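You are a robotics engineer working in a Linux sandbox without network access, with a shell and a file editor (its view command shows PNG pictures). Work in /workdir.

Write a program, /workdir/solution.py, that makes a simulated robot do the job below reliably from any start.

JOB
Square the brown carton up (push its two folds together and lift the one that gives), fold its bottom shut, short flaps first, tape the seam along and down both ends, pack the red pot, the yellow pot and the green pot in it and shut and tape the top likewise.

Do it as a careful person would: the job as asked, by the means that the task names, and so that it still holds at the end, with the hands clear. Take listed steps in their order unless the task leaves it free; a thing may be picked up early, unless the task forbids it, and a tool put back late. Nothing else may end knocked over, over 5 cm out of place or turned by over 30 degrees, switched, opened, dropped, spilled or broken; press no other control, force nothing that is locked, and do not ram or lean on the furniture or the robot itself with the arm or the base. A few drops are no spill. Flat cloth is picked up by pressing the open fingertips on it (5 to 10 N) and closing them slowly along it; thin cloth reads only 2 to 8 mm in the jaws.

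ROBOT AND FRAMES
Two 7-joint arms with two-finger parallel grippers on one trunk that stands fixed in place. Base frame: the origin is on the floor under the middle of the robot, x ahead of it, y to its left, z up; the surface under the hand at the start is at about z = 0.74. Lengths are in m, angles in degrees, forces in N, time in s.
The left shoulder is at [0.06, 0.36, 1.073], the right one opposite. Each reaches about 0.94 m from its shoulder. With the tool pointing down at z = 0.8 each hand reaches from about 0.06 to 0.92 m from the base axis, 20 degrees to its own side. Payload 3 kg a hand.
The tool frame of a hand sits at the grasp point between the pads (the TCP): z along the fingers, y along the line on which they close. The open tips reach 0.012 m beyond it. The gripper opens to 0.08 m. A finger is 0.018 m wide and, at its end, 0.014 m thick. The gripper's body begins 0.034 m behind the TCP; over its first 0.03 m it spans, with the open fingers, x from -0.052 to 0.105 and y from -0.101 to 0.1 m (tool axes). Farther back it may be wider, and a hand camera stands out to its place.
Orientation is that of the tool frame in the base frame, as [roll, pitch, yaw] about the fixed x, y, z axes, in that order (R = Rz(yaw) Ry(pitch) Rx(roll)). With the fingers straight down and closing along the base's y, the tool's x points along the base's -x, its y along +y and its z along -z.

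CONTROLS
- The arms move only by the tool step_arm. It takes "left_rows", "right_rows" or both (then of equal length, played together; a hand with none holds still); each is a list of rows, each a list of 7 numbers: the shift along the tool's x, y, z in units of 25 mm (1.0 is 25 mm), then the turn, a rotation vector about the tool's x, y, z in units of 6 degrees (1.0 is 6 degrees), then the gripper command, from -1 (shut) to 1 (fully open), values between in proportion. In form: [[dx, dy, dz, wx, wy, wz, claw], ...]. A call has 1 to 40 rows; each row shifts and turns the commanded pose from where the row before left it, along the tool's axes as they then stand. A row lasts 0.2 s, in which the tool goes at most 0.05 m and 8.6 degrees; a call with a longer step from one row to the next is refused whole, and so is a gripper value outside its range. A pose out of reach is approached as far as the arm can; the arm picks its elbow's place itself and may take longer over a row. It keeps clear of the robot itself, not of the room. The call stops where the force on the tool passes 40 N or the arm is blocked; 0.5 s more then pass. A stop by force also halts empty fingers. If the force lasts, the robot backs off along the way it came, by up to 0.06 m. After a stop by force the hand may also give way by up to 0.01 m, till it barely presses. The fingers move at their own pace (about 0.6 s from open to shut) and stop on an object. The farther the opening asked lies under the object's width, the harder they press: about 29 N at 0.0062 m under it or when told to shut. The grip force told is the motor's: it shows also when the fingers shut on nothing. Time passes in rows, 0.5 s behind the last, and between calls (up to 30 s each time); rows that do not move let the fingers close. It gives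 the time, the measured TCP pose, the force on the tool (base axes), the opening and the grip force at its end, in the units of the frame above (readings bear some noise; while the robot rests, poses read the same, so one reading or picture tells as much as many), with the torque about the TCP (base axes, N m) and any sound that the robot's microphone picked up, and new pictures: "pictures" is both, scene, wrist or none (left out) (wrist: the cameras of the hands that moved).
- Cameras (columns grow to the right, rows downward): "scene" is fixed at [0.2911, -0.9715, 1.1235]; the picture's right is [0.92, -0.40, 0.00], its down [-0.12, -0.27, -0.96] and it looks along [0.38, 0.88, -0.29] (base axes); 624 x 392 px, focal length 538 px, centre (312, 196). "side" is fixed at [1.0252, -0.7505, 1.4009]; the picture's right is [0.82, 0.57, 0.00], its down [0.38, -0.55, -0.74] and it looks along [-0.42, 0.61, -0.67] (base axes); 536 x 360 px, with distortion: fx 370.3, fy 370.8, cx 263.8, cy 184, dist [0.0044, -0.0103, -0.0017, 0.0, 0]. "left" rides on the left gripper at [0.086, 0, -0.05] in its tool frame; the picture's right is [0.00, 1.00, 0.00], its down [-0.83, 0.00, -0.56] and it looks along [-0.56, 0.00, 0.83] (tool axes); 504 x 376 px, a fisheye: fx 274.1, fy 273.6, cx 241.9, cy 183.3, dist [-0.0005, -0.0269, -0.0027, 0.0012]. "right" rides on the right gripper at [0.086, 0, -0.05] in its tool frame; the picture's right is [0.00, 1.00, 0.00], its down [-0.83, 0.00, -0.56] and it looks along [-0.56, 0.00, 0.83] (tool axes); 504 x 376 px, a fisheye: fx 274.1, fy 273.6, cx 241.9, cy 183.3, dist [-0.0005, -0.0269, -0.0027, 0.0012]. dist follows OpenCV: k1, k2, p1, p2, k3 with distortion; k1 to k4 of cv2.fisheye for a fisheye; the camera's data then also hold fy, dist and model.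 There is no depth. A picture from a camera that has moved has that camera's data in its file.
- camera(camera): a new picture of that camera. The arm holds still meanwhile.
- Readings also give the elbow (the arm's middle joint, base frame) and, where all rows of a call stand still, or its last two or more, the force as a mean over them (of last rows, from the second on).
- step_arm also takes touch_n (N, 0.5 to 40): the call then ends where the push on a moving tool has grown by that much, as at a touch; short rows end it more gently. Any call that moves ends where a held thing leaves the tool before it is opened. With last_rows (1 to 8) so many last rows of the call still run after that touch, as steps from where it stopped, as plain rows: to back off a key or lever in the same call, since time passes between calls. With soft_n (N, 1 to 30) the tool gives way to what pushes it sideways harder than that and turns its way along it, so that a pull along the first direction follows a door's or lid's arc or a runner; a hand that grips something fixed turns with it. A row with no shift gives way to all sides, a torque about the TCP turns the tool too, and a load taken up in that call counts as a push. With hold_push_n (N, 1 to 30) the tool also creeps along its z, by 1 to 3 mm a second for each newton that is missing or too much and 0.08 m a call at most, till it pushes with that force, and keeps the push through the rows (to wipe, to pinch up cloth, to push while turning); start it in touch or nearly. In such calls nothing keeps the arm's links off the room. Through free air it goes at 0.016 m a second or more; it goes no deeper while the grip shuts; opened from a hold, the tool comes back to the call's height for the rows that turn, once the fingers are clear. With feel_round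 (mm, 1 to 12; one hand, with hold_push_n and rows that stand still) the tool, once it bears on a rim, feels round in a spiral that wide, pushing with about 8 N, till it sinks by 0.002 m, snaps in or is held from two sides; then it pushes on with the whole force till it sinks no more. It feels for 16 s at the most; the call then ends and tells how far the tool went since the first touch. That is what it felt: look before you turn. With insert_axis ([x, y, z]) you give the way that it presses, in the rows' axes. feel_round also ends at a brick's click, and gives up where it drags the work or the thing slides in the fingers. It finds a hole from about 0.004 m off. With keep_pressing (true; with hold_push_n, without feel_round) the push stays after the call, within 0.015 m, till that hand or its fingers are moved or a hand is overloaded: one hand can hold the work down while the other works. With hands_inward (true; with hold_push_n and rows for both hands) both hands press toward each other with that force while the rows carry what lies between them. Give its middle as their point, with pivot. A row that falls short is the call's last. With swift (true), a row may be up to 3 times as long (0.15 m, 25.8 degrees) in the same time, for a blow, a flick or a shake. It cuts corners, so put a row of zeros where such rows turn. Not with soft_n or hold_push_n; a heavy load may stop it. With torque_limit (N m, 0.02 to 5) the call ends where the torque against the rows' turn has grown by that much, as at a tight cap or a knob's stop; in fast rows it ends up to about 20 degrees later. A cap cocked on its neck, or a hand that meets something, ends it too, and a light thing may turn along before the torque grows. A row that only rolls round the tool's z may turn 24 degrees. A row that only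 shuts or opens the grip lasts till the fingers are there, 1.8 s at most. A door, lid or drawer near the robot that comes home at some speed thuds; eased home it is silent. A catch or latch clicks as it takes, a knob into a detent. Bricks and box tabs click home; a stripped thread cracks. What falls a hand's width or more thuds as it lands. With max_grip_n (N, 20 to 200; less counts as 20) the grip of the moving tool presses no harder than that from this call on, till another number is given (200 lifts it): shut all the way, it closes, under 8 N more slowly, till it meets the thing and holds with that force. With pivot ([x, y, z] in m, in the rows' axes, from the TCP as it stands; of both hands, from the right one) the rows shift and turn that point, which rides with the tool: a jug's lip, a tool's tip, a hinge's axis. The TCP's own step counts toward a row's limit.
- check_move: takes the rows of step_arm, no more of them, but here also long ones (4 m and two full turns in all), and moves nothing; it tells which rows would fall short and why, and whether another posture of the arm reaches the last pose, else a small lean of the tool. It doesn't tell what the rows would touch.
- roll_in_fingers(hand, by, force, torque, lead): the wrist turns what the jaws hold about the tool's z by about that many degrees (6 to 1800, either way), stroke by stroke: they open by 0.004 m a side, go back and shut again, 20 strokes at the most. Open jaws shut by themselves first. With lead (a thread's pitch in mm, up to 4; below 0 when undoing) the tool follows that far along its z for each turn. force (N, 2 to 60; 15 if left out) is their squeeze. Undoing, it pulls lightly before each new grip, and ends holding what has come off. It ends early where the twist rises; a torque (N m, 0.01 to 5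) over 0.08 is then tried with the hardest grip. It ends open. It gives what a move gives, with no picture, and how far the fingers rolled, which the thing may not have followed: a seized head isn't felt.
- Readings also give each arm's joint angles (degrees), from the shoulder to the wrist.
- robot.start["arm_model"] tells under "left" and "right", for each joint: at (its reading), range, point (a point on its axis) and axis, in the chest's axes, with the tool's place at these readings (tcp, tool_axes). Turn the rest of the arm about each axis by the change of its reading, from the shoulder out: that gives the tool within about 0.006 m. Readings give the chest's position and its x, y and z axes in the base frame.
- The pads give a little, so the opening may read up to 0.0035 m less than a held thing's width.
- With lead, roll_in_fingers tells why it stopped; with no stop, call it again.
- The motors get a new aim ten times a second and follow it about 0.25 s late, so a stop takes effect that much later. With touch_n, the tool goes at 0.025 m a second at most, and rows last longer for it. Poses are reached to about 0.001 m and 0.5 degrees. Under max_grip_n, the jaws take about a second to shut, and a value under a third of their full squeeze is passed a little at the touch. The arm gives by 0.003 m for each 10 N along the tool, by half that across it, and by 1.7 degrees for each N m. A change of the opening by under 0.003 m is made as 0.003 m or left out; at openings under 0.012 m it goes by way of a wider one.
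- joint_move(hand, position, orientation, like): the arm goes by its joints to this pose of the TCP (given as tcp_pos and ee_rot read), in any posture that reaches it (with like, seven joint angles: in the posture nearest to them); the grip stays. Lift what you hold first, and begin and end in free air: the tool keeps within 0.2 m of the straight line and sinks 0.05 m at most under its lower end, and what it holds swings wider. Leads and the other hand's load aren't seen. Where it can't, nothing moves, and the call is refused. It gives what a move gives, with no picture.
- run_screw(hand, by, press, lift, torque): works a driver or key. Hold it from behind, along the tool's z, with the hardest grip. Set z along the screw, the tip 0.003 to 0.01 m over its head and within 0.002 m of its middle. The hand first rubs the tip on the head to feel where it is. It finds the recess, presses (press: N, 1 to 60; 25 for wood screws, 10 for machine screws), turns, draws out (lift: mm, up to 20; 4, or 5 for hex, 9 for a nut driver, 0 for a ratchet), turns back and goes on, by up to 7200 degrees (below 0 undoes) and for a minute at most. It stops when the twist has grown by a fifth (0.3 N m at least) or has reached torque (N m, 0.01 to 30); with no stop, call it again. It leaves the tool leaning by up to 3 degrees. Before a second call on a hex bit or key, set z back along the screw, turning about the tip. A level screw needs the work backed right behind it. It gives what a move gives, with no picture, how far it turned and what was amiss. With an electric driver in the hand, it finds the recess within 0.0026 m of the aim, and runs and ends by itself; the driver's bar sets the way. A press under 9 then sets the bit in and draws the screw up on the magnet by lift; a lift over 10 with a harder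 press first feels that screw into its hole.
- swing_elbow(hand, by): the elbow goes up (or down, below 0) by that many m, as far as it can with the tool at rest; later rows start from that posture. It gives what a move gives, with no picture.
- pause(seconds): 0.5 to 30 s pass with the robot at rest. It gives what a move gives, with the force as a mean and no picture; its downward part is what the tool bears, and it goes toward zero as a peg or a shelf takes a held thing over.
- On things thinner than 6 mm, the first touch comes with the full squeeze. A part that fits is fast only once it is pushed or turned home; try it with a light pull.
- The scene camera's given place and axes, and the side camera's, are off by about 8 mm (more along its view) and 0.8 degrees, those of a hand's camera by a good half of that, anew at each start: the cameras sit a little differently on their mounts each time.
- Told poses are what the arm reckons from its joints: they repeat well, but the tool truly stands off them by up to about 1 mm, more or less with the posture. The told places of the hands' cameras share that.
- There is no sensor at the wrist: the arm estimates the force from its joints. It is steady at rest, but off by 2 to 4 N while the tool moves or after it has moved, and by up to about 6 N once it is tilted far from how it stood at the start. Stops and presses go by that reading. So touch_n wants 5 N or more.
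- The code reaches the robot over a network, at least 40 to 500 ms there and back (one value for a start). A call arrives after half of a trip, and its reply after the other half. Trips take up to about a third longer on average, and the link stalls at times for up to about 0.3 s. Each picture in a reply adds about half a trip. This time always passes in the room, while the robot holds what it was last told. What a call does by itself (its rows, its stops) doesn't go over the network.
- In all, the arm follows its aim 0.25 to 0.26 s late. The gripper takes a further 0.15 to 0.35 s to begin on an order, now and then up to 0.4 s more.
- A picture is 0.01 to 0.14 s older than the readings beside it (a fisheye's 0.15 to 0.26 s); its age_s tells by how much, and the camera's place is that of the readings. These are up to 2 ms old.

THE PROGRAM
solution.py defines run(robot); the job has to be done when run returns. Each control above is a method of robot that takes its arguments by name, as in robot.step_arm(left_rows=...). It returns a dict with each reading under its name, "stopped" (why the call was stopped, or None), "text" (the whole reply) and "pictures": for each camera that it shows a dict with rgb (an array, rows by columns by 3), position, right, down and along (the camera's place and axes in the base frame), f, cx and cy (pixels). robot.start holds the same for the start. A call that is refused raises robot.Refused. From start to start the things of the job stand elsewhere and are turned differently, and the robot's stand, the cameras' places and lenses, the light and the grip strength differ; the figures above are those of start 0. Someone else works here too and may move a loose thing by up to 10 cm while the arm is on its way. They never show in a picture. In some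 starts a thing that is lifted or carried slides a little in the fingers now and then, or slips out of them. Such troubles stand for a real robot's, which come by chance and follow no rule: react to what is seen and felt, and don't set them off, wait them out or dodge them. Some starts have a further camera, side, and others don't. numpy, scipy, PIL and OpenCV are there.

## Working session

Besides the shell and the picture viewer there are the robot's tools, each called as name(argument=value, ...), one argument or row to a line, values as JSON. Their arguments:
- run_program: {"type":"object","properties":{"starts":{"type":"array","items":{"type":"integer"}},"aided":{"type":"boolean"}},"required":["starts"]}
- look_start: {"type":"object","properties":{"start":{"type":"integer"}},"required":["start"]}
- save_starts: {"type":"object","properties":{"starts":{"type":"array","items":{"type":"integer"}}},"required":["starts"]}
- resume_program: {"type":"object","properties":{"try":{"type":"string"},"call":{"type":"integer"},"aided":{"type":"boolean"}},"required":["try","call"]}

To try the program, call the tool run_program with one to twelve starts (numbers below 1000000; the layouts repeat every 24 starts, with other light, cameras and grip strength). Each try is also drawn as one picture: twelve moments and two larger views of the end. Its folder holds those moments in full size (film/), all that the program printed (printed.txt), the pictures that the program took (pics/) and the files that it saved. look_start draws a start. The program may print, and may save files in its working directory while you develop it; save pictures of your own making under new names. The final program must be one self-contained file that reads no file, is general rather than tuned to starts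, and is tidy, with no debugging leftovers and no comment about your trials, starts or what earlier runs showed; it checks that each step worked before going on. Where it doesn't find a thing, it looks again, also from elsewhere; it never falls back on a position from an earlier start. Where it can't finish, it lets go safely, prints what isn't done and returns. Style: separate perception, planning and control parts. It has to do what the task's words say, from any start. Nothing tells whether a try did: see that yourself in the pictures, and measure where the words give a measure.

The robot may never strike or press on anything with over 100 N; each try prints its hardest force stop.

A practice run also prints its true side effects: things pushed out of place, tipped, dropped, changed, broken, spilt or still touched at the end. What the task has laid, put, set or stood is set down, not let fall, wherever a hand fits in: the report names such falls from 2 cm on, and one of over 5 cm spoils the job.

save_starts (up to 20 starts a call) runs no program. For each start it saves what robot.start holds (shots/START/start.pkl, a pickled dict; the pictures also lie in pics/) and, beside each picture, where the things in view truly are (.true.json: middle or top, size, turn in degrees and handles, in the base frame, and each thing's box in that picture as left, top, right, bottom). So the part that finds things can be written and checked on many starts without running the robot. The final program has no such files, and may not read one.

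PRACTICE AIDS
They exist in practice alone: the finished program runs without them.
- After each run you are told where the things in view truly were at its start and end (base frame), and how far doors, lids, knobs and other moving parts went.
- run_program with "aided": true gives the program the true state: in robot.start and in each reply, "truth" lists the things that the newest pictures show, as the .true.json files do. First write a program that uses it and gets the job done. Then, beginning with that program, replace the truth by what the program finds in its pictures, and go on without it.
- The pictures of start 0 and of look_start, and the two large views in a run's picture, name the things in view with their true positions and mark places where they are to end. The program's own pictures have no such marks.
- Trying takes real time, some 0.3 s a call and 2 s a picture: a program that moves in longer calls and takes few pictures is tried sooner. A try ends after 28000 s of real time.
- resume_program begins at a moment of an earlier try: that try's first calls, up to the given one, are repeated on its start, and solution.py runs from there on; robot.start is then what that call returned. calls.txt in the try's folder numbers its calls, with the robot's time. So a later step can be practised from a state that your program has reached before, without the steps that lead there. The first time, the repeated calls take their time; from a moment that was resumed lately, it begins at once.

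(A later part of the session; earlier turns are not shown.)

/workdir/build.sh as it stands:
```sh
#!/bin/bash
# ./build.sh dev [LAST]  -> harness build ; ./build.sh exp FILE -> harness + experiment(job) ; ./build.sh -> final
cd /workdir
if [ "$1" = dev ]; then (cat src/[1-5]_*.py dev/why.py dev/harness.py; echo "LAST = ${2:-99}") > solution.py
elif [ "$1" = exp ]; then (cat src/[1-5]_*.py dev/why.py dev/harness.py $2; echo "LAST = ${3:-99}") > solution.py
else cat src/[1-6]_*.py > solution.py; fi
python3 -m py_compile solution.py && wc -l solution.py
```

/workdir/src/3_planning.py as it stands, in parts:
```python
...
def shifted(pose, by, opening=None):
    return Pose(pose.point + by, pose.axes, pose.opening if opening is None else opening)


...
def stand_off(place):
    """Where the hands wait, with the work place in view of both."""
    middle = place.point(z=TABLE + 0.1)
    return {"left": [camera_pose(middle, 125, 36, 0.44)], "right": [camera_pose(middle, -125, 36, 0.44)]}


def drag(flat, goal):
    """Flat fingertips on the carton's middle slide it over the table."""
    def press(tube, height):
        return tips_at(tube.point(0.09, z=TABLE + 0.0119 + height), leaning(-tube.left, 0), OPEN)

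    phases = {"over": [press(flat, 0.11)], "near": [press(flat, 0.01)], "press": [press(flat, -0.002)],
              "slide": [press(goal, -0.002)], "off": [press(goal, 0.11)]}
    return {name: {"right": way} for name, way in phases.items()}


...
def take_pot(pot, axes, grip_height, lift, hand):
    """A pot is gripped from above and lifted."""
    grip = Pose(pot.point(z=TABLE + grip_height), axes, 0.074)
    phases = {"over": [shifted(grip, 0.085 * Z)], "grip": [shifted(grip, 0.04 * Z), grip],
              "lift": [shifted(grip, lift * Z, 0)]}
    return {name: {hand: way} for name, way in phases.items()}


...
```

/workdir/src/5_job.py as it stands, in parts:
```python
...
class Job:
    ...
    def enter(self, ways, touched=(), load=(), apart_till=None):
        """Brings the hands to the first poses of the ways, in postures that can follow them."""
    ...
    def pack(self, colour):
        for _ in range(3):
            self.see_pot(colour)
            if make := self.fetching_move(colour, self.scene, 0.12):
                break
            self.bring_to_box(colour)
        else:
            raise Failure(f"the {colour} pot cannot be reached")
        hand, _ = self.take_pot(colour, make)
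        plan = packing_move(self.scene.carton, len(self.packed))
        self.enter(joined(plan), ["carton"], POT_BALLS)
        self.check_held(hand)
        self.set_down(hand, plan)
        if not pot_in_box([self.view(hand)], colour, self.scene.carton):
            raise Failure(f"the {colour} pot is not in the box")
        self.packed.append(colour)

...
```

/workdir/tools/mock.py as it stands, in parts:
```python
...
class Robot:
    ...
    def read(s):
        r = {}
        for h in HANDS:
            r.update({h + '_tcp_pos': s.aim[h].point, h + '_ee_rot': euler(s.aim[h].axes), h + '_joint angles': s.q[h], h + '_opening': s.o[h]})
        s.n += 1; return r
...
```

```bash
cd /workdir && python3 - <<'E'
p='src/5_job.py'; s=open(p).read()
s=s.replace('''        hand, _ = self.take_pot(colour, make)
        plan = packing_move''','''        self.enter(make_room(self.place))
        hand, _ = self.take_pot(colour, make)
        plan = packing_move''')
open(p,'w').write(s)
p='src/3_planning.py'; s=open(p).read()
s=s.replace('''def drag(flat, goal):''','''def make_room(place):
    """Where the right hand waits while the left one leans over the box."""
    return {"right": [shifted(stand_off(place)["right"][0], -0.15 * Y)]}


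def drag(flat, goal):''')
open(p,'w').write(s)
E
./build.sh dev; cat tools/mock.py; (OMP_NUM_THREADS=1 python3 tools/mock.py 1,12,3 2>&1 | cut -c1-200 | tail -20) & (OMP_NUM_THREADS=1 python3 tools/mock.py 9,16,6 2>&1 | cut -c1-200 | tail -20); wait
```

```text
2077 solution.py
"""kinematic mock: runs Job on the fitted scenes, perception = belief. usage: mock.py 0,1,2 [seed]"""
exec(open('/workdir/tools/plib.py').read())
class Robot:
    class Refused(Exception): pass
    def __init__(s, start):
        s.start = start; s.arms = {h: Arm(start, h) for h in HANDS}; s.q = {h: vec(*start[h + '_joint angles']) for h in HANDS}; s.o = {h: .08 for h in HANDS}
        s.aim = {h: Pose(*s.arms[h].chain(s.q[h])[:2], 0) for h in HANDS}; s.n = 0
        start.update(s.read())
    def read(s):
        r = {}
        for h in HANDS:
            r.update({h + '_tcp_pos': s.aim[h].point, h + '_ee_rot': euler(s.aim[h].axes), h + '_joint angles': s.q[h], h + '_opening': s.o[h]})
        s.n += 1; return r
    def step_arm(s, **a):
        r = {}
        for h in HANDS:
            for row in a.get(h + '_rows', []):
                p = s.aim[h]; s.aim[h] = Pose(p.point + p.axes @ vec(*row[:3]) * .025, p.axes @ Rotation.from_rotvec(vec(*row[3:6]) * 6, degrees=True).as_matrix(), 0)
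                q, miss, _ = s.arms[h].solve(s.q[h][None], s.aim[h], 4); s.q[h] = q[0]
                if miss[0] > .004: r['stopped'] = 'out of reach %s %.3f' % (h, miss[0])
                o = (row[6] + 1) * .04
                near = lambda p, d: apart(p, s.aim[h].point) < d and s.aim[h].point[2] < .8
                if o > 0.001: s.o[h] = o
                elif s.o[h] > .058 or s.o[h] == .05:
                    sc = JOB.scene; s.o[h] = .054 if JOB.pot_grip and near(JOB.pot_grip.point, .02) else .022 if JOB.gun_home and near(JOB.gun_home.point(GUN_GRIP), .02) else .003
        return {**s.read(), **r}
    def joint_move(s, hand, position, orientation, like):
        s.aim[hand] = Pose(vec(*position), Rotation.from_euler('xyz', orientation, degrees=True).as_matrix(), 0)
        s.q[hand] = s.arms[hand].solve(vec(*like)[None], s.aim[hand], 5)[0][0]; return s.read()
class J(Job):
    def view(s, hand): return None
    def enter(s, ways, touched=(), load=(), apart_till=None):
        sc, tr = s.planner.postures(ways, s.body.postures(), s.scene, touched, load, apart_till)
        if sc < 0.1: OUT.append('%s %.2f%s' % (STEP, sc, why(s.planner, ways, tr, s.scene, touched, load, s.body.postures()) if tr else ''))
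        return Job.enter(s, ways, touched, load, apart_till)
    def bring_to_box(s, c):
        OUT.append('%s bring' % STEP); Job.bring_to_box(s, c)
    def view_from(s, hand, poses):
        r = Job.view_from(s, hand, poses)
        if not r: OUT.append('%s noview %s' % (STEP, hand))
        return r
    def feel(s, way_for, inward, wanted, out=0.0):
        s.body.move(way_for(0)); return 0
handle_width = lambda v: 100
seam_is_taped = lambda v, box: min(box.long_flaps) > 80
end_is_taped = pot_in_box = lambda *a: True
overlap = lambda *a: 1.0
find_carton = lambda v, g, *a: g[0]
find_pot = lambda v, c, sc: sc.pots[c]
find_gun = lambda v, r: JOB.scene.gun
if os.path.exists('/workdir/tools/mock_extra.py'): exec(open('/workdir/tools/mock_extra.py').read())
import builtins, io
S = scenes()
for n in ([int(a) for a in sys.argv[1].split(',')] if sys.argv[1] != 'all' else list(S)):
    t0 = time.time(); OUT = []; R = Robot(pickle.load(open(f'/workdir/data/survey{n}.pkl', 'rb'))['start']); JOB = J(R); JOB.scene = S[n]; JOB.place = work_place(S[n])
    rng = np.random.default_rng(n * 100 + int(sys.argv[2])) if len(sys.argv) > 2 else None
    for k, (name, step) in list(enumerate(JOB.steps()))[1:]:
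        STEP = str(k)
        if rng is not None and k == 10:
            for _ in range(100):
                c = POTS[rng.integers(3)]; p = JOB.scene.pots[c]; q = p.point() + heading(rng.uniform(0, 360)) * rng.uniform(.04, .1); rm = JOB.scene.room
                if obstacles(JOB.scene, [c, 'table']).gap(np.r_[q[:2], TABLE + .02, .035][None]) > 0 and q[0] > rm.edge + .03: break
            JOB.scene.pots[c] = Thing(*q[:2]); OUT.append('moved %s %s' % (c, q[:2].round(2)))
        with contextlib.redirect_stdout(io.StringIO()) as text: ok = JOB.attempt(step)
        if text.getvalue(): OUT.append('%d TROUBLE %s' % (k, text.getvalue()[:120]))
        if not ok: OUT.append('FAILED %d' % k); break
        if k == 1: OUT.append(' '.join('%.2f,%.2f' % (p.x, p.y) for p in JOB.scene.pots.values()))
    print(n, 'M %.2f %.2f %ds %dc' % (JOB.place.x, JOB.place.y, time.time() - t0, R.n), ' | '.join(OUT)[:600], flush=True)
1 M 0.67 -0.06 18s 273c 0.83,0.15 0.62,0.22 0.86,0.24
12 M 0.66 -0.06 14s 260c 0.69,0.22 0.83,0.14 0.62,0.27
3 M 0.59 -0.06 17s 285c 0.47,0.24 0.56,0.21 0.74,0.14
9 M 0.62 -0.06 30s 285c 0.60,0.20 0.89,0.10 0.78,0.14 | 10 bring | 10 0.06[l j2 m3@3, l mob0.018@3, l link2-fixed 0.015@3 /18]
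16 M 0.62 -0.11 31s 291c 0.88,0.05 0.61,0.16 0.79,0.10 | 12 bring | 12 0.05[l j7 m8@3, l miss0.001@9, l mob0.009@3, l link2-fixed 0.010@2 /17]
6 M 0.62 -0.06 11s 272c 0.78,0.14 0.57,0.23 0.66,0.26
```

resume_program(
  try="060_start25",
  call=283,
  aided=true,
)

```text
start 25: the program ran to its end; ended at 757 s after 165 calls; force stops 0; side effects: none; picture: runs/062_start25/film.png
truly, at the start (base frame, m): brown carton middle [0.736, -0.131, 0.742], turned -88.0 degrees; red pot middle [0.787, 0.044, 0.76], turned 31.0 degrees; brown carton inside top [0.692, -0.132, 0.818], turned -88.0 degrees; yellow pot middle [0.673, 0.036, 0.76], turned -179.0 degrees; green pot middle [0.786, 0.161, 0.76], turned 45.0 degrees; brown carton back bottom flap middle [0.654, -0.284, 0.751], turned to 0.0 degrees (shut 90.0, open 0.0); brown carton right bottom flap middle [0.659, -0.319, 0.744], turned to -0.0 degrees (shut 90.0, open 0.0); brown carton back wall middle [0.742, -0.28, 0.751], turned to 178.0 degrees (shut 90.0, open 0.0); brown carton right wall middle [0.744, -0.316, 0.744], turned to 2.0 degrees (shut 90.0, open 0.0); brown carton front bottom flap middle [0.647, -0.134, 0.742], turned to 0.0 degrees (shut 90.0, open 0.0); brown carton back top flap middle [0.831, -0.277, 0.751], turned to 0.0 degrees (shut 90.0, open 0.0); brown carton left bottom flap middle [0.65, -0.099, 0.748], turned to 0.0 degrees (shut 90.0, open 0.0); brown carton right top flap middle [0.829, -0.312, 0.744], turned to -0.0 degrees (shut 90.0, open 0.0); brown carton left wall middle [0.735, -0.095, 0.748], turned to 2.0 degrees (shut 90.0, open 0.0); red tape gun middle [0.785, -0.493, 0.769], turned -10.0 degrees; brown carton front top flap middle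 [0.825, -0.127, 0.742], turned to 0.0 degrees (shut 90.0, open 0.0)
truly, at the end (base frame, m): brown carton middle [0.682, 0.028, 0.792], turned -20.0 degrees; red pot middle [0.656, 0.006, 0.765], turned 63.0 degrees; yellow pot middle [0.625, -0.083, 0.765], turned -147.0 degrees; green pot middle [0.671, -0.049, 0.765], turned 62.0 degrees; brown carton left top flap middle [0.587, -0.019, 0.839], turned to 90.0 degrees (shut 90.0, open 0.0); brown carton front top flap middle [0.668, -0.008, 0.843], turned to 90.3 degrees (shut 90.0, open 0.0); brown carton back top flap middle [0.643, -0.081, 0.843], turned to 90.2 degrees (shut 90.0, open 0.0); brown carton left wall middle [0.551, -0.006, 0.792], turned to 89.5 degrees (shut 90.0, open 0.0); brown carton right top flap middle [0.725, -0.07, 0.839], turned to 90.0 degrees (shut 90.0, open 0.0); brown carton back wall middle [0.63, -0.117, 0.792], turned to 90.5 degrees (shut 90.0, open 0.0); brown carton left bottom flap middle [0.587, -0.019, 0.745], turned to 89.7 degrees (shut 90.0, open 0.0); brown carton right wall middle [0.761, -0.083, 0.792], turned to 89.5 degrees (shut 90.0, open 0.0); brown carton front bottom flap middle [0.668, -0.008, 0.742], turned to 90.0 degrees (shut 90.0, open 0.0); brown carton back bottom flap middle [0.643, -0.081, 0.742], turned to 90.0 degrees (shut 90.0, open 0.0)
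truly, parts that move: brown carton back bottom flap turns from 90 (shut) to 0 (open) degrees: 0 at the start, 0 to 90.1 on the way, 90 at the end; brown carton right bottom flap turns from 90 (shut) to 0 (open) degrees: -0 at the start, -0 to 89.9 on the way, 89.7 at the end; brown carton back wall turns from 90 (shut) to 0 (open) degrees: 178 at the start, 90.4 to 178 on the way, 90.5 at the end; brown carton right wall turns from 90 (shut) to 0 (open) degrees: 2 at the start, 2 to 89.6 on the way, 89.5 at the end; brown carton front bottom flap turns from 90 (shut) to 0 (open) degrees: 0 at the start, 0 to 90.2 on the way, 90 at the end; brown carton back top flap turns from 90 (shut) to 0 (open) degrees: 0 at the start, -51.9 to 90.3 on the way, 90.2 at the end; brown carton left bottom flap turns from 90 (shut) to 0 (open) degrees: 0 at the start, 0 to 89.9 on the way, 89.7 at the end; brown carton right top flap turns from 90 (shut) to 0 (open) degrees: -0 at the start, -0 to 160 on the way, 90 at the end
done 448 calls
```

```bash
cd /workdir && cut -c1-210 runs/062_start25/log.txt | head -120
```

```text
== 10 pack the red pot call 283
 #284 cam l #285 cam r ov0.87    find_pot red T(0.8607 0.2405 0.0) | [0.86, 0.239, 0.76]
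 #290 cam l ov0.96    find_pot red T(0.8611 0.2400 0.0) | [0.86, 0.239, 0.76]
 #291 484s creep(plan["grip"]) l lag[0.2 0.2 0.5] F[1 2 1] o73.8   
 #292 cam l ov0.97 #293 487s grip(hand, 0) l lag[0.1 0.2 0.2] F[0 2 1] o54.1   G39
 INHAND red po [-9.  0. 12.] tilt 0 #294 cam l #295 489s ["lift"], 0.025) l lag[0.4 -0.1 -0.3] F[0 1 -2] o54.1   
 INHAND red po [-9.  0. 12.] tilt 0 #299 cam l #300 499s ["lower"], 0.015) l lag[-0.3 -0.4 0.1] F[0 2 -2] o54.1   
 #301 500s settle(plan["set"]) l lag[-0.6 -0.4 -0.0] F[0 3 -1] o54.1   
 #302 502s grip(hand, plan["off"][hand][0].opening) l lag[-0.7 -0.4 -0.0] F[0 2 -0] o76.2   G0
 #303 506s ["off"], 0.02) l lag[0.1 -0.2 0.3] F[-0 2 -1] o76.2   
 #304 cam l    pot_in_box True [('red', array([-18.,  46.,  26.]), 5)]
== 11 pack the yellow pot call 304
 #308 cam l #309 cam r ov0.83    find_pot yellow T(0.6214 0.2256 0.0) | [0.62, 0.225, 0.76]
 #315 cam l ov0.96    find_pot yellow T(0.6201 0.2247 0.0) | [0.62, 0.225, 0.76]
 #316 525s creep(plan["grip"]) l lag[-0.2 0.2 0.2] F[-0 0 -2] o73.9   
 #317 cam l ov0.97 #318 527s grip(hand, 0) l lag[-0.2 0.2 0.2] F[-1 1 -2] o54.2   G39
 INHAND yellow [-8. -0. 12.] tilt 0 #319 cam l #320 530s ["lift"], 0.025) l lag[0.3 0.1 0.8] F[-1 2 -4] o54.2   
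 INHAND yellow [-7.  0. 12.] tilt 0 #323 cam l #324 537s ["lower"], 0.015) l lag[0.4 0.1 0.3] F[-0 0 -3] o54.2   
 #325 538s settle(plan["set"]) l lag[0.0 0.7 0.1] F[-0 1 -3] o54.2   
 #326 540s grip(hand, plan["off"][hand][0].opening) l lag[0.0 0.7 -0.0] F[-0 1 -2] o76.3   G0
 #327 544s ["off"], 0.02) l lag[0.9 0.7 -0.4] F[0 -0 -1] o76.3   
 #328 cam l    pot_in_box True [('red', array([-18.,  46.,  26.]), 5), ('yellow', array([-17., -46.,  26.]), 5)]
== 12 pack the green pot call 328
 #332 cam l #333 cam r ov0.84    find_pot green T(0.8311 0.1511 0.0) | [0.83, 0.15, 0.76]
 #338 cam l ov0.96    find_pot green T(0.8302 0.1499 0.0) | [0.83, 0.15, 0.76]
 #339 564s creep(plan["grip"]) l lag[-0.3 -0.2 0.2] F[0 0 -1] o73.9   
 #340 cam l ov0.97 #341 566s grip(hand, 0) l lag[-0.3 -0.1 0.1] F[0 0 -1] o54.1   G39
 INHAND green  [-4.  0. 14.] tilt 0 #342 cam l #343 568s ["lift"], 0.025) l lag[0.2 0.1 1.3] F[-0 1 -2] o54.1   
 INHAND green  [-4.  0. 14.] tilt 0 #347 cam l #348 577s ["lower"], 0.015) l lag[-0.4 -0.0 0.7] F[0 0 -3] o54.1   
 #349 578s settle(plan["set"]) l lag[0.2 -0.3 -0.0] F[-0 -1 -1] o54.1   
 #350 580s grip(hand, plan["off"][hand][0].opening) l lag[0.2 -0.3 -0.0] F[-0 -0 -0] o76.0   G0
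 #351 584s ["off"], 0.02) l lag[0.3 -0.4 -0.2] F[1 1 -2] o76.0   
 #352 cam l    pot_in_box True [('red', array([-18.,  47.,  26.]), 5), ('yellow', array([-17., -46.,  26.]), 5), ('green', array([17.,  1., 26.]), 5)]
== 13 fold the short top flaps call 352
 #356 cam l #357 cam r ov0.99 #358 598s creep(list(plan.values())[1]) l lag[0.0 -0.2 0.4] F[-1 1 -1] o19.5 r lag[-0.0 0.4 0.6] F[1 -0 2] o20.0   
 #359 cam l #360 cam r ov1.00 #361 601s ["fold"], 0.007) l lag[-1.7 1.1 -4.2] F[3 -2 4] o80.0 r lag[1.6 -2.0 -3.0] F[-2 3 7] o80.0   
 #362 604s ["bend"], 0.007) l lag[-1.0 0.3 0.7] F[3 0 -4] o80.0 r lag[2.1 -1.6 2.0] F[-5 2 -0] o80.0   
 #363 607s ["off"], 0.015) l lag[0.3 0.1 0.3] F[0 -0 -3] o79.7 r lag[-0.0 0.1 0.1] F[-1 1 1] o80.0   
 #367 cam l #368 cam r ov0.99    find_carton B(0.6527 -0.0506 -21.0 88.0 1.0 -54/-49 92/92) | front [0.681, 0.02, 0.792] yaw -22.0 tilt 90 M [ 0.6525 -0.0515  0.843 ] bb=90 bt=-52 fb=90 ft=-52 lb=90 lt=86 rb=90
== 14 fold the long top flaps call 368
 #372 cam l #373 cam r ov0.99 #374 623s creep(list(plan.values())[1]) l lag[0.2 0.1 0.0] F[0 1 -1] o49.8 r lag[0.2 0.5 -0.3] F[1 2 2] o49.9   
 #375 cam l #376 cam r ov0.99 #377 631s ["fold"], 0.008, 4) l lag[-0.2 -0.4 -2.6] F[1 3 2] o49.8 r lag[-0.5 -0.6 -2.4] F[0 2 9] o49.9   
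 #378 633s ["off"], 0.02) l lag[0.0 0.1 -0.4] F[-0 0 -2] o49.8 r lag[0.3 -0.9 -0.1] F[-0 2 1] o49.9   
 #382 cam l #383 cam r ov0.99    find_carton B(0.6539 -0.0475 -21.0 90.0 1.0 36/37 92/92) | front [0.68, 0.024, 0.792] yaw -21.0 tilt 90 M [ 0.653 -0.048  0.843] bb=90 bt=35 fb=90 ft=36 lb=90 lt=86 rb=90 rt=86 
== 15 tape the top call 383
 #384 cam l #385 cam r ov0.99    find_carton B(0.6538 -0.0475 -20.9 90.0 1.0 35/37 92/92) | front [0.68, 0.024, 0.792] yaw -21.0 tilt 90 M [ 0.653 -0.048  0.843] bb=90 bt=35 fb=90 ft=36 lb=90 lt=86 rb=90 rt=86 
 #386 cam l #387 cam r    taped 0.00
 #390 cam r ov0.95    find_gun T(0.6924 -0.4941 -10.5) | [[0.692, -0.494, 0.769]] -10.0
 #391 650s creep(plan["grip"]) r lag[0.1 -0.2 0.1] F[0 1 1] o60.0   
 #392 cam r ov0.99 #393 653s grip(hand, 0) r lag[0.2 -0.1 0.0] F[-2 1 8] o21.9   G39
 INHAND red ta [-29.  17.  -0.] tilt 0 #394 cam r #395 655s ["lift"], 0.025) r lag[0.8 -0.1 -0.3] F[-1 1 -3] o21.9 roller[ 0.6 -0.7  0.5]  
    handle_width 143.0
 INHAND red ta [-30.  17.   0.] tilt 0 #396 cam r    handle_width 143.0
 INHAND red ta [-29.  17.  -0.] tilt 0 #399 cam l ov0.99 #400 662s creep(list(plan.values())[1]) l lag[0.3 0.2 -0.1] F[0 1 1] o69.9 roller[ 0.2 -1.3  0.5]  
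 INHAND red ta [-29.  17.  -0.] tilt 0 #401 cam l ov0.98 #402 664s hold["press"], 0.008) l lag[-0.9 1.2 -9.4] F[-4 5 17] o68.8 roller[ 0.2 -1.   0.1]  
 INHAND red ta [-30.  18.  -0.] tilt 90 #405 cam r    handle_width 145.0
 #406 672s lay_tape(box)["ready"], 0.02) r lag[0.4 -0.4 0.1] F[0 3 -0] o21.9 roller[ 0.4 -0.4  0.1]  
 #407 674s way_for(out), 0.004) r lag[-1.4 2.0 -0.4] F[6 0 0] o21.9 roller[-6.5  3.7  0.6] rip 
 #408 679s lay_tape(box, far)["rise"], 0.005, rest r lag[0.2 0.2 0.1] F[1 2 0] o21.9 roller[0.9 0.3 0. ] rip, rip 
 #409 681s way_for(out), 0.004) r lag[0.4 -0.4 -6.1] F[1 -0 14] o21.9 roller[-0.5 -0.3 -6.1]  
 #410 683s ["begin"], 0.005) r lag[-0.1 -1.0 -5.9] F[4 0 12] o21.9 roller[-2.1 -1.2 -5.9] rip, rip 
 #411 685s hold["off"], rest=0) l lag[0.5 0.0 0.2] F[-1 -0 -2] o69.8 roller[-2.1 -1.2 -6. ]  
 #412 688s ["seam"], 0.015) r lag[-0.5 -0.8 -5.6] F[0 -0 16] o21.9 roller[-3.2 -0.4 -5.8] rip, rip 
 #415 695s hold["near"], rest=0) l lag[-0.0 -0.0 -0.4] F[0 1 -3] o79.7 roller[-2.9 -0.7 -5.8]  
 #416 696s hold["press"], 0.005) l lag[-0.4 0.1 -9.8] F[-7 3 16] o79.8 roller[-3.8 -0.9 -5.9]  
 #417 705s ["round"], 0.005, 6) r lag[0.9 0.2 -0.7] F[0 1 1] o21.9 roller[ 1.4  0.5 -0.2]  
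 #418 706s ["round"], 0.005, 6) r lag[0.9 -0.3 -1.0] F[1 4 0] o21.9 roller[ 1.   0.2 -1. ]  
 #419 708s way_for(out), 0.004) r lag[1.3 0.1 -0.9] F[-1 2 -1] o21.9 roller[ 1.6  0.3 -0.6] rip 
 #420 708s way_for(out), 0.004) r lag[2.7 -0.8 -1.6] F[-6 4 1] o21.9 roller[ 4.  -1.3  0. ]  
 #421 711s ["down"], 0.005) r lag[2.6 -0.7 -1.3] F[-4 3 1] o21.9 roller[ 3.5 -1.8  0.1] rip 
 #422 716s ["cut"], 0.004, 3) r lag[2.8 -1.3 -0.7] F[-7 4 0] o22.1 roller[ 5.8 -3.1  0.7] snap 
 #423 720s ["off"], 0.012) r lag[0.9 -0.1 -0.8] F[-1 2 1] o21.9 roller[ 0.1  0.4 -1. ]  
 #424 721s hold["off"]) l lag[-0.1 -0.6 0.2] F[-0 0 -3] o79.7 roller[ 0.4  0.6 -0.3]  
 INHAND red ta [-30.  17.   0.] tilt 0 #427 cam r #428 730s ["lower"], 0.015) r lag[0.6 -0.2 -0.5] F[1 1 -4] o21.9 roller[ 0.7  0.1 -0.2]  
 #429 732s settle(plan["set"]) r lag[0.0 0.1 -0.5] F[-0 0 -0] o21.9 roller[ 0.1  0.4 -0.8]  
 #430 734s grip(hand, plan["off"][hand][0].opening) r lag[0.0 0.1 -0.5] F[1 1 1] o59.8 roller[ 0.1  0.4 -0.9]  G0
 #431 736s ["off"], 0.02) r lag[0.1 -0.5 -0.5] F[0 2 -0] o59.8   
 #435 cam l #436 cam r ov0.99    find_carton B(0.6560 -0.0438 -20.1 90.0 1.0 90/91 92/92) | front [0.682, 0.028, 0.792] yaw -20.0 tilt 90 M [ 0.656  -0.0445  0.843 ] bb=90 bt=90 fb=90 ft=90 lb=90 lt=90 rb=90 rt
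 #437 cam l #438 cam r    taped 1.00
 #441 cam l #446 cam r    taped 1.00
    taped 1.00
== done
```

View /workdir/runs/062_start25/film.png

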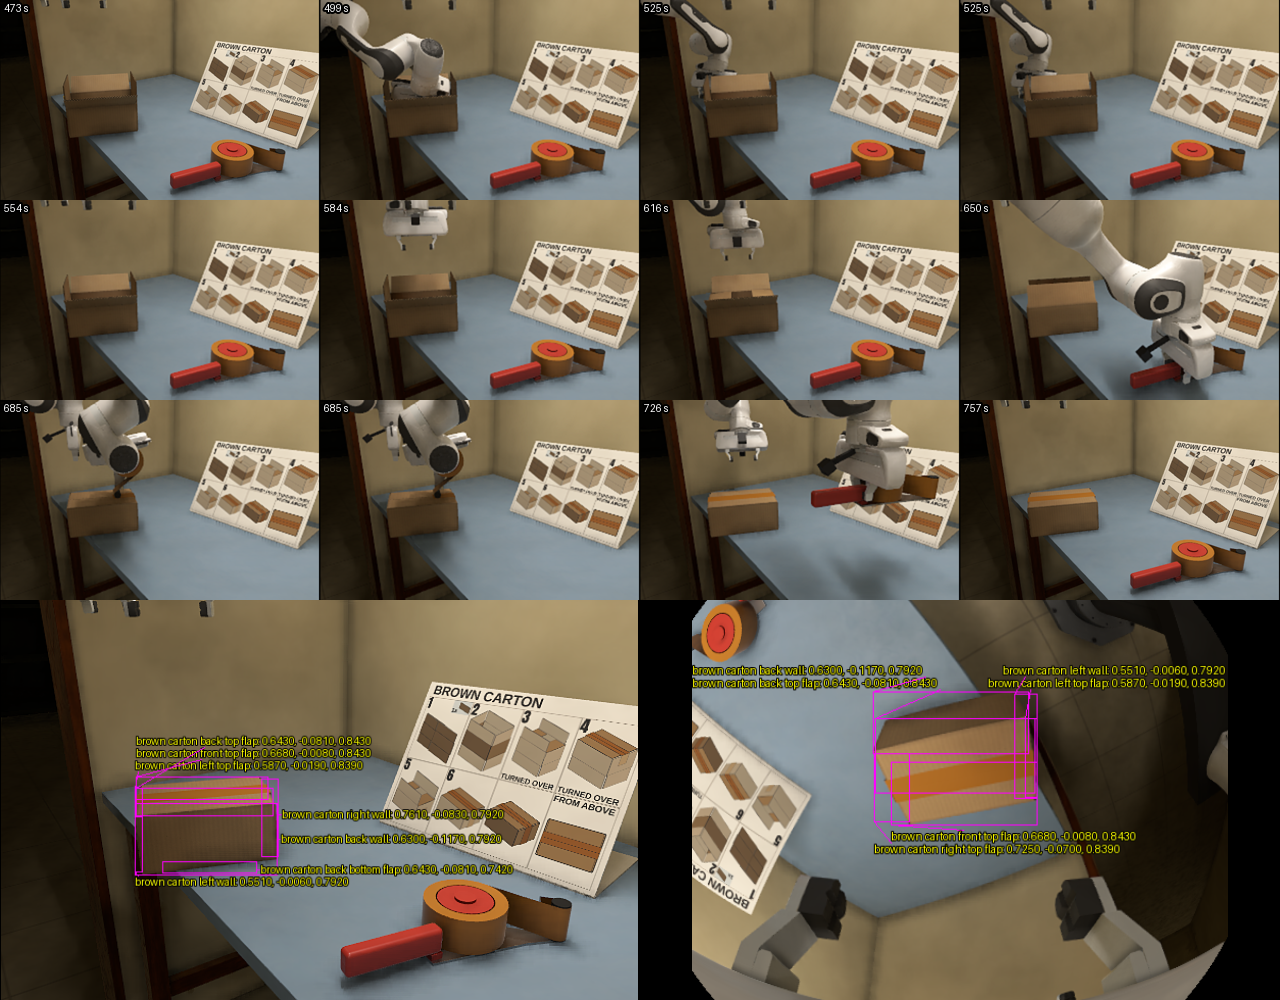

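```bash
cd /workdir
cp -r src src_062; cat tools/summ.py
```

```text
import sys, glob, re
for a in sys.argv[1:]:
    rng = [int(x) for x in a.split('-')]
    for n in range(rng[0], rng[-1] + 1):
        for d in glob.glob('/workdir/runs/%03d_*' % n):
            try: t = open(d + '/log.txt').read()
            except OSError: continue
            print('#####', d.split('/')[-1]); step = ''; last = {}
            for m in re.finditer(r'== (\d+) [^\n]*call (\d+)|== done|!! TROUBLE[^\n]*|FAILED[^\n]*|Traceback[\s\S]*|low score[^\n]*|MOVED [^#\n]*?tilt \S+|INHAND (.{6}) \[([^\]]*)\] tilt (\S+)|find_\w+ (?:\w+ )?None|dq\d+', t):
                s = m.group(0)
                if m.group(1): step = m.group(1) + '@' + m.group(2); last = {}; continue
                if s.startswith('INHAND'):
                    v = [float(x) for x in m.group(4).split()]; o = last.get(m.group(3)); last[m.group(3)] = v
                    if not o or max(abs(x - y) for x, y in zip(o, v)) < 3: continue
                    s = 'SLID %s %s->%s tilt %s' % (m.group(3), o, v, m.group(5))
                if s.startswith('low') and float(s.split()[2]) > 0.1: continue
                c = re.findall(r'#(\d+)', t[:m.start()])
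                print('  ', step, '#' + (c[-1] if c else ''), s[:200] if not s.startswith('Trace') else s[-500:])
```

run_program(
  starts=[26,28,29,31,32,34,35,36,38,39,41,42],
  aided=true,
)

```text
start 26: the program ran to its end; ended at 913 s after 467 calls; force stops 0; side effects: none; picture: runs/063_start26/film.png
truly, at the start (base frame, m): brown carton middle [0.704, -0.125, 0.742], turned -111.0 degrees; red pot middle [0.609, 0.155, 0.76], turned -20.0 degrees; brown carton inside top [0.662, -0.109, 0.818], turned -111.0 degrees; yellow pot middle [0.739, 0.076, 0.76], turned 156.0 degrees; green pot middle [0.849, 0.164, 0.76], turned 80.0 degrees; brown carton back bottom flap middle [0.567, -0.233, 0.751], turned to 0.0 degrees (shut 90.0, open 0.0); brown carton right bottom flap middle [0.558, -0.267, 0.744], turned to -0.0 degrees (shut 90.0, open 0.0); brown carton back wall middle [0.65, -0.265, 0.751], turned to 178.0 degrees (shut 90.0, open 0.0); brown carton right wall middle [0.637, -0.298, 0.744], turned to 2.0 degrees (shut 90.0, open 0.0); brown carton front bottom flap middle [0.621, -0.093, 0.742], turned to 0.0 degrees (shut 90.0, open 0.0); brown carton left bottom flap middle [0.637, -0.062, 0.748], turned to 0.0 degrees (shut 90.0, open 0.0); brown carton back top flap middle [0.733, -0.297, 0.751], turned to 0.0 degrees (shut 90.0, open 0.0); brown carton right top flap middle [0.717, -0.328, 0.744], turned to -0.0 degrees (shut 90.0, open 0.0); brown carton left wall middle [0.717, -0.092, 0.748], turned to 2.0 degrees (shut 90.0, open 0.0); brown carton front top flap middle [0.787, -0.157, 0.742], turned to 0.0 degrees (shut 90.0, open 0.0); brown carton left top flap middle [0.796, -0.123, 0.748], turned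 to 0.0 degrees (shut 90.0, open 0.0)
truly, at the end (base frame, m): brown carton middle [0.634, 0.02, 0.792], turned -16.0 degrees; red pot middle [0.611, -0.004, 0.765], turned 11.0 degrees; brown carton inside top [0.612, -0.054, 0.748], turned -16.0 degrees; yellow pot middle [0.584, -0.094, 0.766], turned 155.0 degrees; green pot middle [0.627, -0.058, 0.765], turned 52.0 degrees; brown carton left top flap middle [0.543, -0.033, 0.839], turned to 90.0 degrees (shut 90.0, open 0.0); brown carton back top flap middle [0.604, -0.092, 0.843], turned to 90.2 degrees (shut 90.0, open 0.0); brown carton front top flap middle [0.623, -0.017, 0.843], turned to 90.3 degrees (shut 90.0, open 0.0); brown carton right top flap middle [0.684, -0.076, 0.839], turned to 90.0 degrees (shut 90.0, open 0.0); brown carton back wall middle [0.593, -0.129, 0.792], turned to 91.2 degrees (shut 90.0, open 0.0); brown carton left wall middle [0.506, -0.023, 0.792], turned to 88.8 degrees (shut 90.0, open 0.0); brown carton left bottom flap middle [0.543, -0.033, 0.745], turned to 89.7 degrees (shut 90.0, open 0.0); brown carton right wall middle [0.721, -0.086, 0.792], turned to 88.8 degrees (shut 90.0, open 0.0); brown carton back bottom flap middle [0.604, -0.092, 0.742], turned to 90.0 degrees (shut 90.0, open 0.0); brown carton front bottom flap middle [0.623, -0.017, 0.742], turned to 90.0 degrees (shut 90.0, open 0.0)
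truly, parts that move: brown carton back bottom flap turns from 90 (shut) to 0 (open) degrees: 0 at the start, -4.3 to 90.4 on the way, 90 at the end; brown carton right bottom flap turns from 90 (shut) to 0 (open) degrees: -0 at the start, -0 to 166.1 on the way, 89.7 at the end; brown carton back wall turns from 90 (shut) to 0 (open) degrees: 178 at the start, 45 to 178 on the way, 91.2 at the end; brown carton right wall turns from 90 (shut) to 0 (open) degrees: 2 at the start, 2 to 135.1 on the way, 88.8 at the end; brown carton front bottom flap turns from 90 (shut) to 0 (open) degrees: 0 at the start, -4.5 to 90.4 on the way, 90 at the end; brown carton left bottom flap turns from 90 (shut) to 0 (open) degrees: 0 at the start, 0 to 159.6 on the way, 89.7 at the end; brown carton back top flap turns from 90 (shut) to 0 (open) degrees: 0 at the start, -103.2 to 90.4 on the way, 90.2 at the end; brown carton right top flap turns from 90 (shut) to 0 (open) degrees: -0 at the start, -0 to 161.5 on the way, 90 at the end
A move was cut short: stopped in row 5 (left hand): the held thing left the tool; the comm
done 467 calls

start 28: the program ran to its end; ended at 874 s after 489 calls; force stops 0; side effects: none; picture: runs/063_start28/film.png
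truly, at the start (base frame, m): brown carton middle [0.696, -0.239, 0.742], turned -86.0 degrees; red pot middle [0.655, -0.051, 0.76], turned 163.0 degrees; brown carton inside top [0.652, -0.242, 0.818], turned -86.0 degrees; yellow pot middle [0.653, 0.148, 0.76], turned -127.0 degrees; green pot middle [0.753, 0.142, 0.76], turned -152.0 degrees; brown carton left bottom flap middle [0.609, -0.21, 0.748], turned to 0.0 degrees (shut 90.0, open 0.0); brown carton front bottom flap middle [0.608, -0.245, 0.742], turned to 0.0 degrees (shut 90.0, open 0.0); brown carton back bottom flap middle [0.618, -0.395, 0.751], turned to 0.0 degrees (shut 90.0, open 0.0); brown carton left wall middle [0.694, -0.204, 0.748], turned to 2.0 degrees (shut 90.0, open 0.0); brown carton right bottom flap middle [0.625, -0.429, 0.744], turned to -0.0 degrees (shut 90.0, open 0.0); brown carton back wall middle [0.707, -0.388, 0.751], turned to 178.0 degrees (shut 90.0, open 0.0); brown carton right wall middle [0.709, -0.424, 0.744], turned to 2.0 degrees (shut 90.0, open 0.0); brown carton left top flap middle [0.779, -0.198, 0.748], turned to 0.0 degrees (shut 90.0, open 0.0); brown carton front top flap middle [0.785, -0.233, 0.742], turned to 0.0 degrees (shut 90.0, open 0.0); brown carton back top flap middle [0.796, -0.382, 0.751], turned to 0.0 degrees (shut 90.0, open 0.0)
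truly, at the end (base frame, m): brown carton middle [0.647, 0.025, 0.792], turned -18.0 degrees; red pot middle [0.626, 0.0, 0.765], turned 169.0 degrees; brown carton inside top [0.623, -0.048, 0.748], turned -18.0 degrees; yellow pot middle [0.592, -0.088, 0.766], turned -124.0 degrees; green pot middle [0.641, -0.055, 0.765], turned -148.0 degrees; brown carton left top flap middle [0.555, -0.025, 0.839], turned to 90.0 degrees (shut 90.0, open 0.0); brown carton back top flap middle [0.613, -0.086, 0.843], turned to 90.2 degrees (shut 90.0, open 0.0); brown carton front top flap middle [0.635, -0.011, 0.843], turned to 90.3 degrees (shut 90.0, open 0.0); brown carton left wall middle [0.518, -0.014, 0.792], turned to 89.0 degrees (shut 90.0, open 0.0); brown carton back wall middle [0.602, -0.122, 0.792], turned to 91.0 degrees (shut 90.0, open 0.0); brown carton right top flap middle [0.694, -0.072, 0.839], turned to 90.0 degrees (shut 90.0, open 0.0); brown carton left bottom flap middle [0.555, -0.025, 0.745], turned to 89.7 degrees (shut 90.0, open 0.0); brown carton back bottom flap middle [0.613, -0.086, 0.742], turned to 90.0 degrees (shut 90.0, open 0.0); brown carton front bottom flap middle [0.635, -0.011, 0.742], turned to 90.0 degrees (shut 90.0, open 0.0)
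truly, parts that move: brown carton left bottom flap turns from 90 (shut) to 0 (open) degrees: 0 at the start, 0 to 162.7 on the way, 89.7 at the end; brown carton front bottom flap turns from 90 (shut) to 0 (open) degrees: 0 at the start, -4 to 90.3 on the way, 90 at the end; brown carton back bottom flap turns from 90 (shut) to 0 (open) degrees: 0 at the start, -4.3 to 90.3 on the way, 90 at the end; brown carton left wall turns from 90 (shut) to 0 (open) degrees: 2 at the start, 2 to 135.1 on the way, 89 at the end; brown carton right bottom flap turns from 90 (shut) to 0 (open) degrees: -0 at the start, -0 to 161.4 on the way, 89.7 at the end; brown carton back wall turns from 90 (shut) to 0 (open) degrees: 178 at the start, 45 to 178 on the way, 91 at the end; brown carton right wall turns from 90 (shut) to 0 (open) degrees: 2 at the start, 2 to 135.1 on the way, 89 at the end; brown carton left top flap turns from 90 (shut) to 0 (open) degrees: 0 at the start, 0 to 161.1 on the way, 90 at the end
The green pot has moved.
done 489 calls

start 29: the program ran to its end; ended at 994 s after 487 calls; force stops 0; side effects: none; picture: runs/063_start29/film.png
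truly, at the start (base frame, m): brown carton middle [0.694, -0.186, 0.742], turned -78.0 degrees; red pot middle [0.627, -0.023, 0.76], turned 4.0 degrees; brown carton inside top [0.65, -0.195, 0.818], turned -78.0 degrees; yellow pot middle [0.669, 0.147, 0.76], turned 179.0 degrees; green pot middle [0.793, 0.038, 0.76], turned -145.0 degrees; brown carton back bottom flap middle [0.638, -0.351, 0.751], turned to 0.0 degrees (shut 90.0, open 0.0); brown carton back wall middle [0.725, -0.333, 0.751], turned to 178.0 degrees (shut 90.0, open 0.0); brown carton right bottom flap middle [0.649, -0.385, 0.744], turned to -0.0 degrees (shut 90.0, open 0.0); brown carton front bottom flap middle [0.607, -0.204, 0.742], turned to 0.0 degrees (shut 90.0, open 0.0); brown carton left bottom flap middle [0.603, -0.169, 0.748], turned to 0.0 degrees (shut 90.0, open 0.0); brown carton right wall middle [0.732, -0.367, 0.744], turned to 2.0 degrees (shut 90.0, open 0.0); brown carton left wall middle [0.686, -0.152, 0.748], turned to 2.0 degrees (shut 90.0, open 0.0); brown carton back top flap middle [0.812, -0.314, 0.751], turned to 0.0 degrees (shut 90.0, open 0.0); brown carton right top flap middle [0.815, -0.35, 0.744], turned to -0.0 degrees (shut 90.0, open 0.0); brown carton front top flap middle [0.781, -0.168, 0.742], turned to 0.0 degrees (shut 90.0, open 0.0); brown carton left top flap middle [0.77, -0.134, 0.748], turned to 0.0 degrees (shut 90.0, open 0.0)
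truly, at the end (base frame, m): brown carton middle [0.643, 0.027, 0.792], turned -19.0 degrees; red pot middle [0.619, 0.004, 0.765], turned 126.0 degrees; brown carton inside top [0.618, -0.046, 0.748], turned -19.0 degrees; yellow pot middle [0.589, -0.085, 0.766], turned -178.0 degrees; green pot middle [0.634, -0.051, 0.765], turned -142.0 degrees; brown carton left top flap middle [0.551, -0.022, 0.839], turned to 90.0 degrees (shut 90.0, open 0.0); brown carton front top flap middle [0.631, -0.009, 0.843], turned to 90.3 degrees (shut 90.0, open 0.0); brown carton back top flap middle [0.609, -0.084, 0.843], turned to 90.1 degrees (shut 90.0, open 0.0); brown carton left wall middle [0.514, -0.01, 0.792], turned to 88.5 degrees (shut 90.0, open 0.0); brown carton back wall middle [0.597, -0.12, 0.792], turned to 91.5 degrees (shut 90.0, open 0.0); brown carton right top flap middle [0.69, -0.071, 0.839], turned to 90.0 degrees (shut 90.0, open 0.0); brown carton left bottom flap middle [0.551, -0.022, 0.745], turned to 89.7 degrees (shut 90.0, open 0.0); brown carton right wall middle [0.726, -0.083, 0.792], turned to 88.5 degrees (shut 90.0, open 0.0); brown carton front bottom flap middle [0.631, -0.009, 0.742], turned to 90.0 degrees (shut 90.0, open 0.0); brown carton back bottom flap middle [0.609, -0.084, 0.742], turned to 90.0 degrees (shut 90.0, open 0.0)
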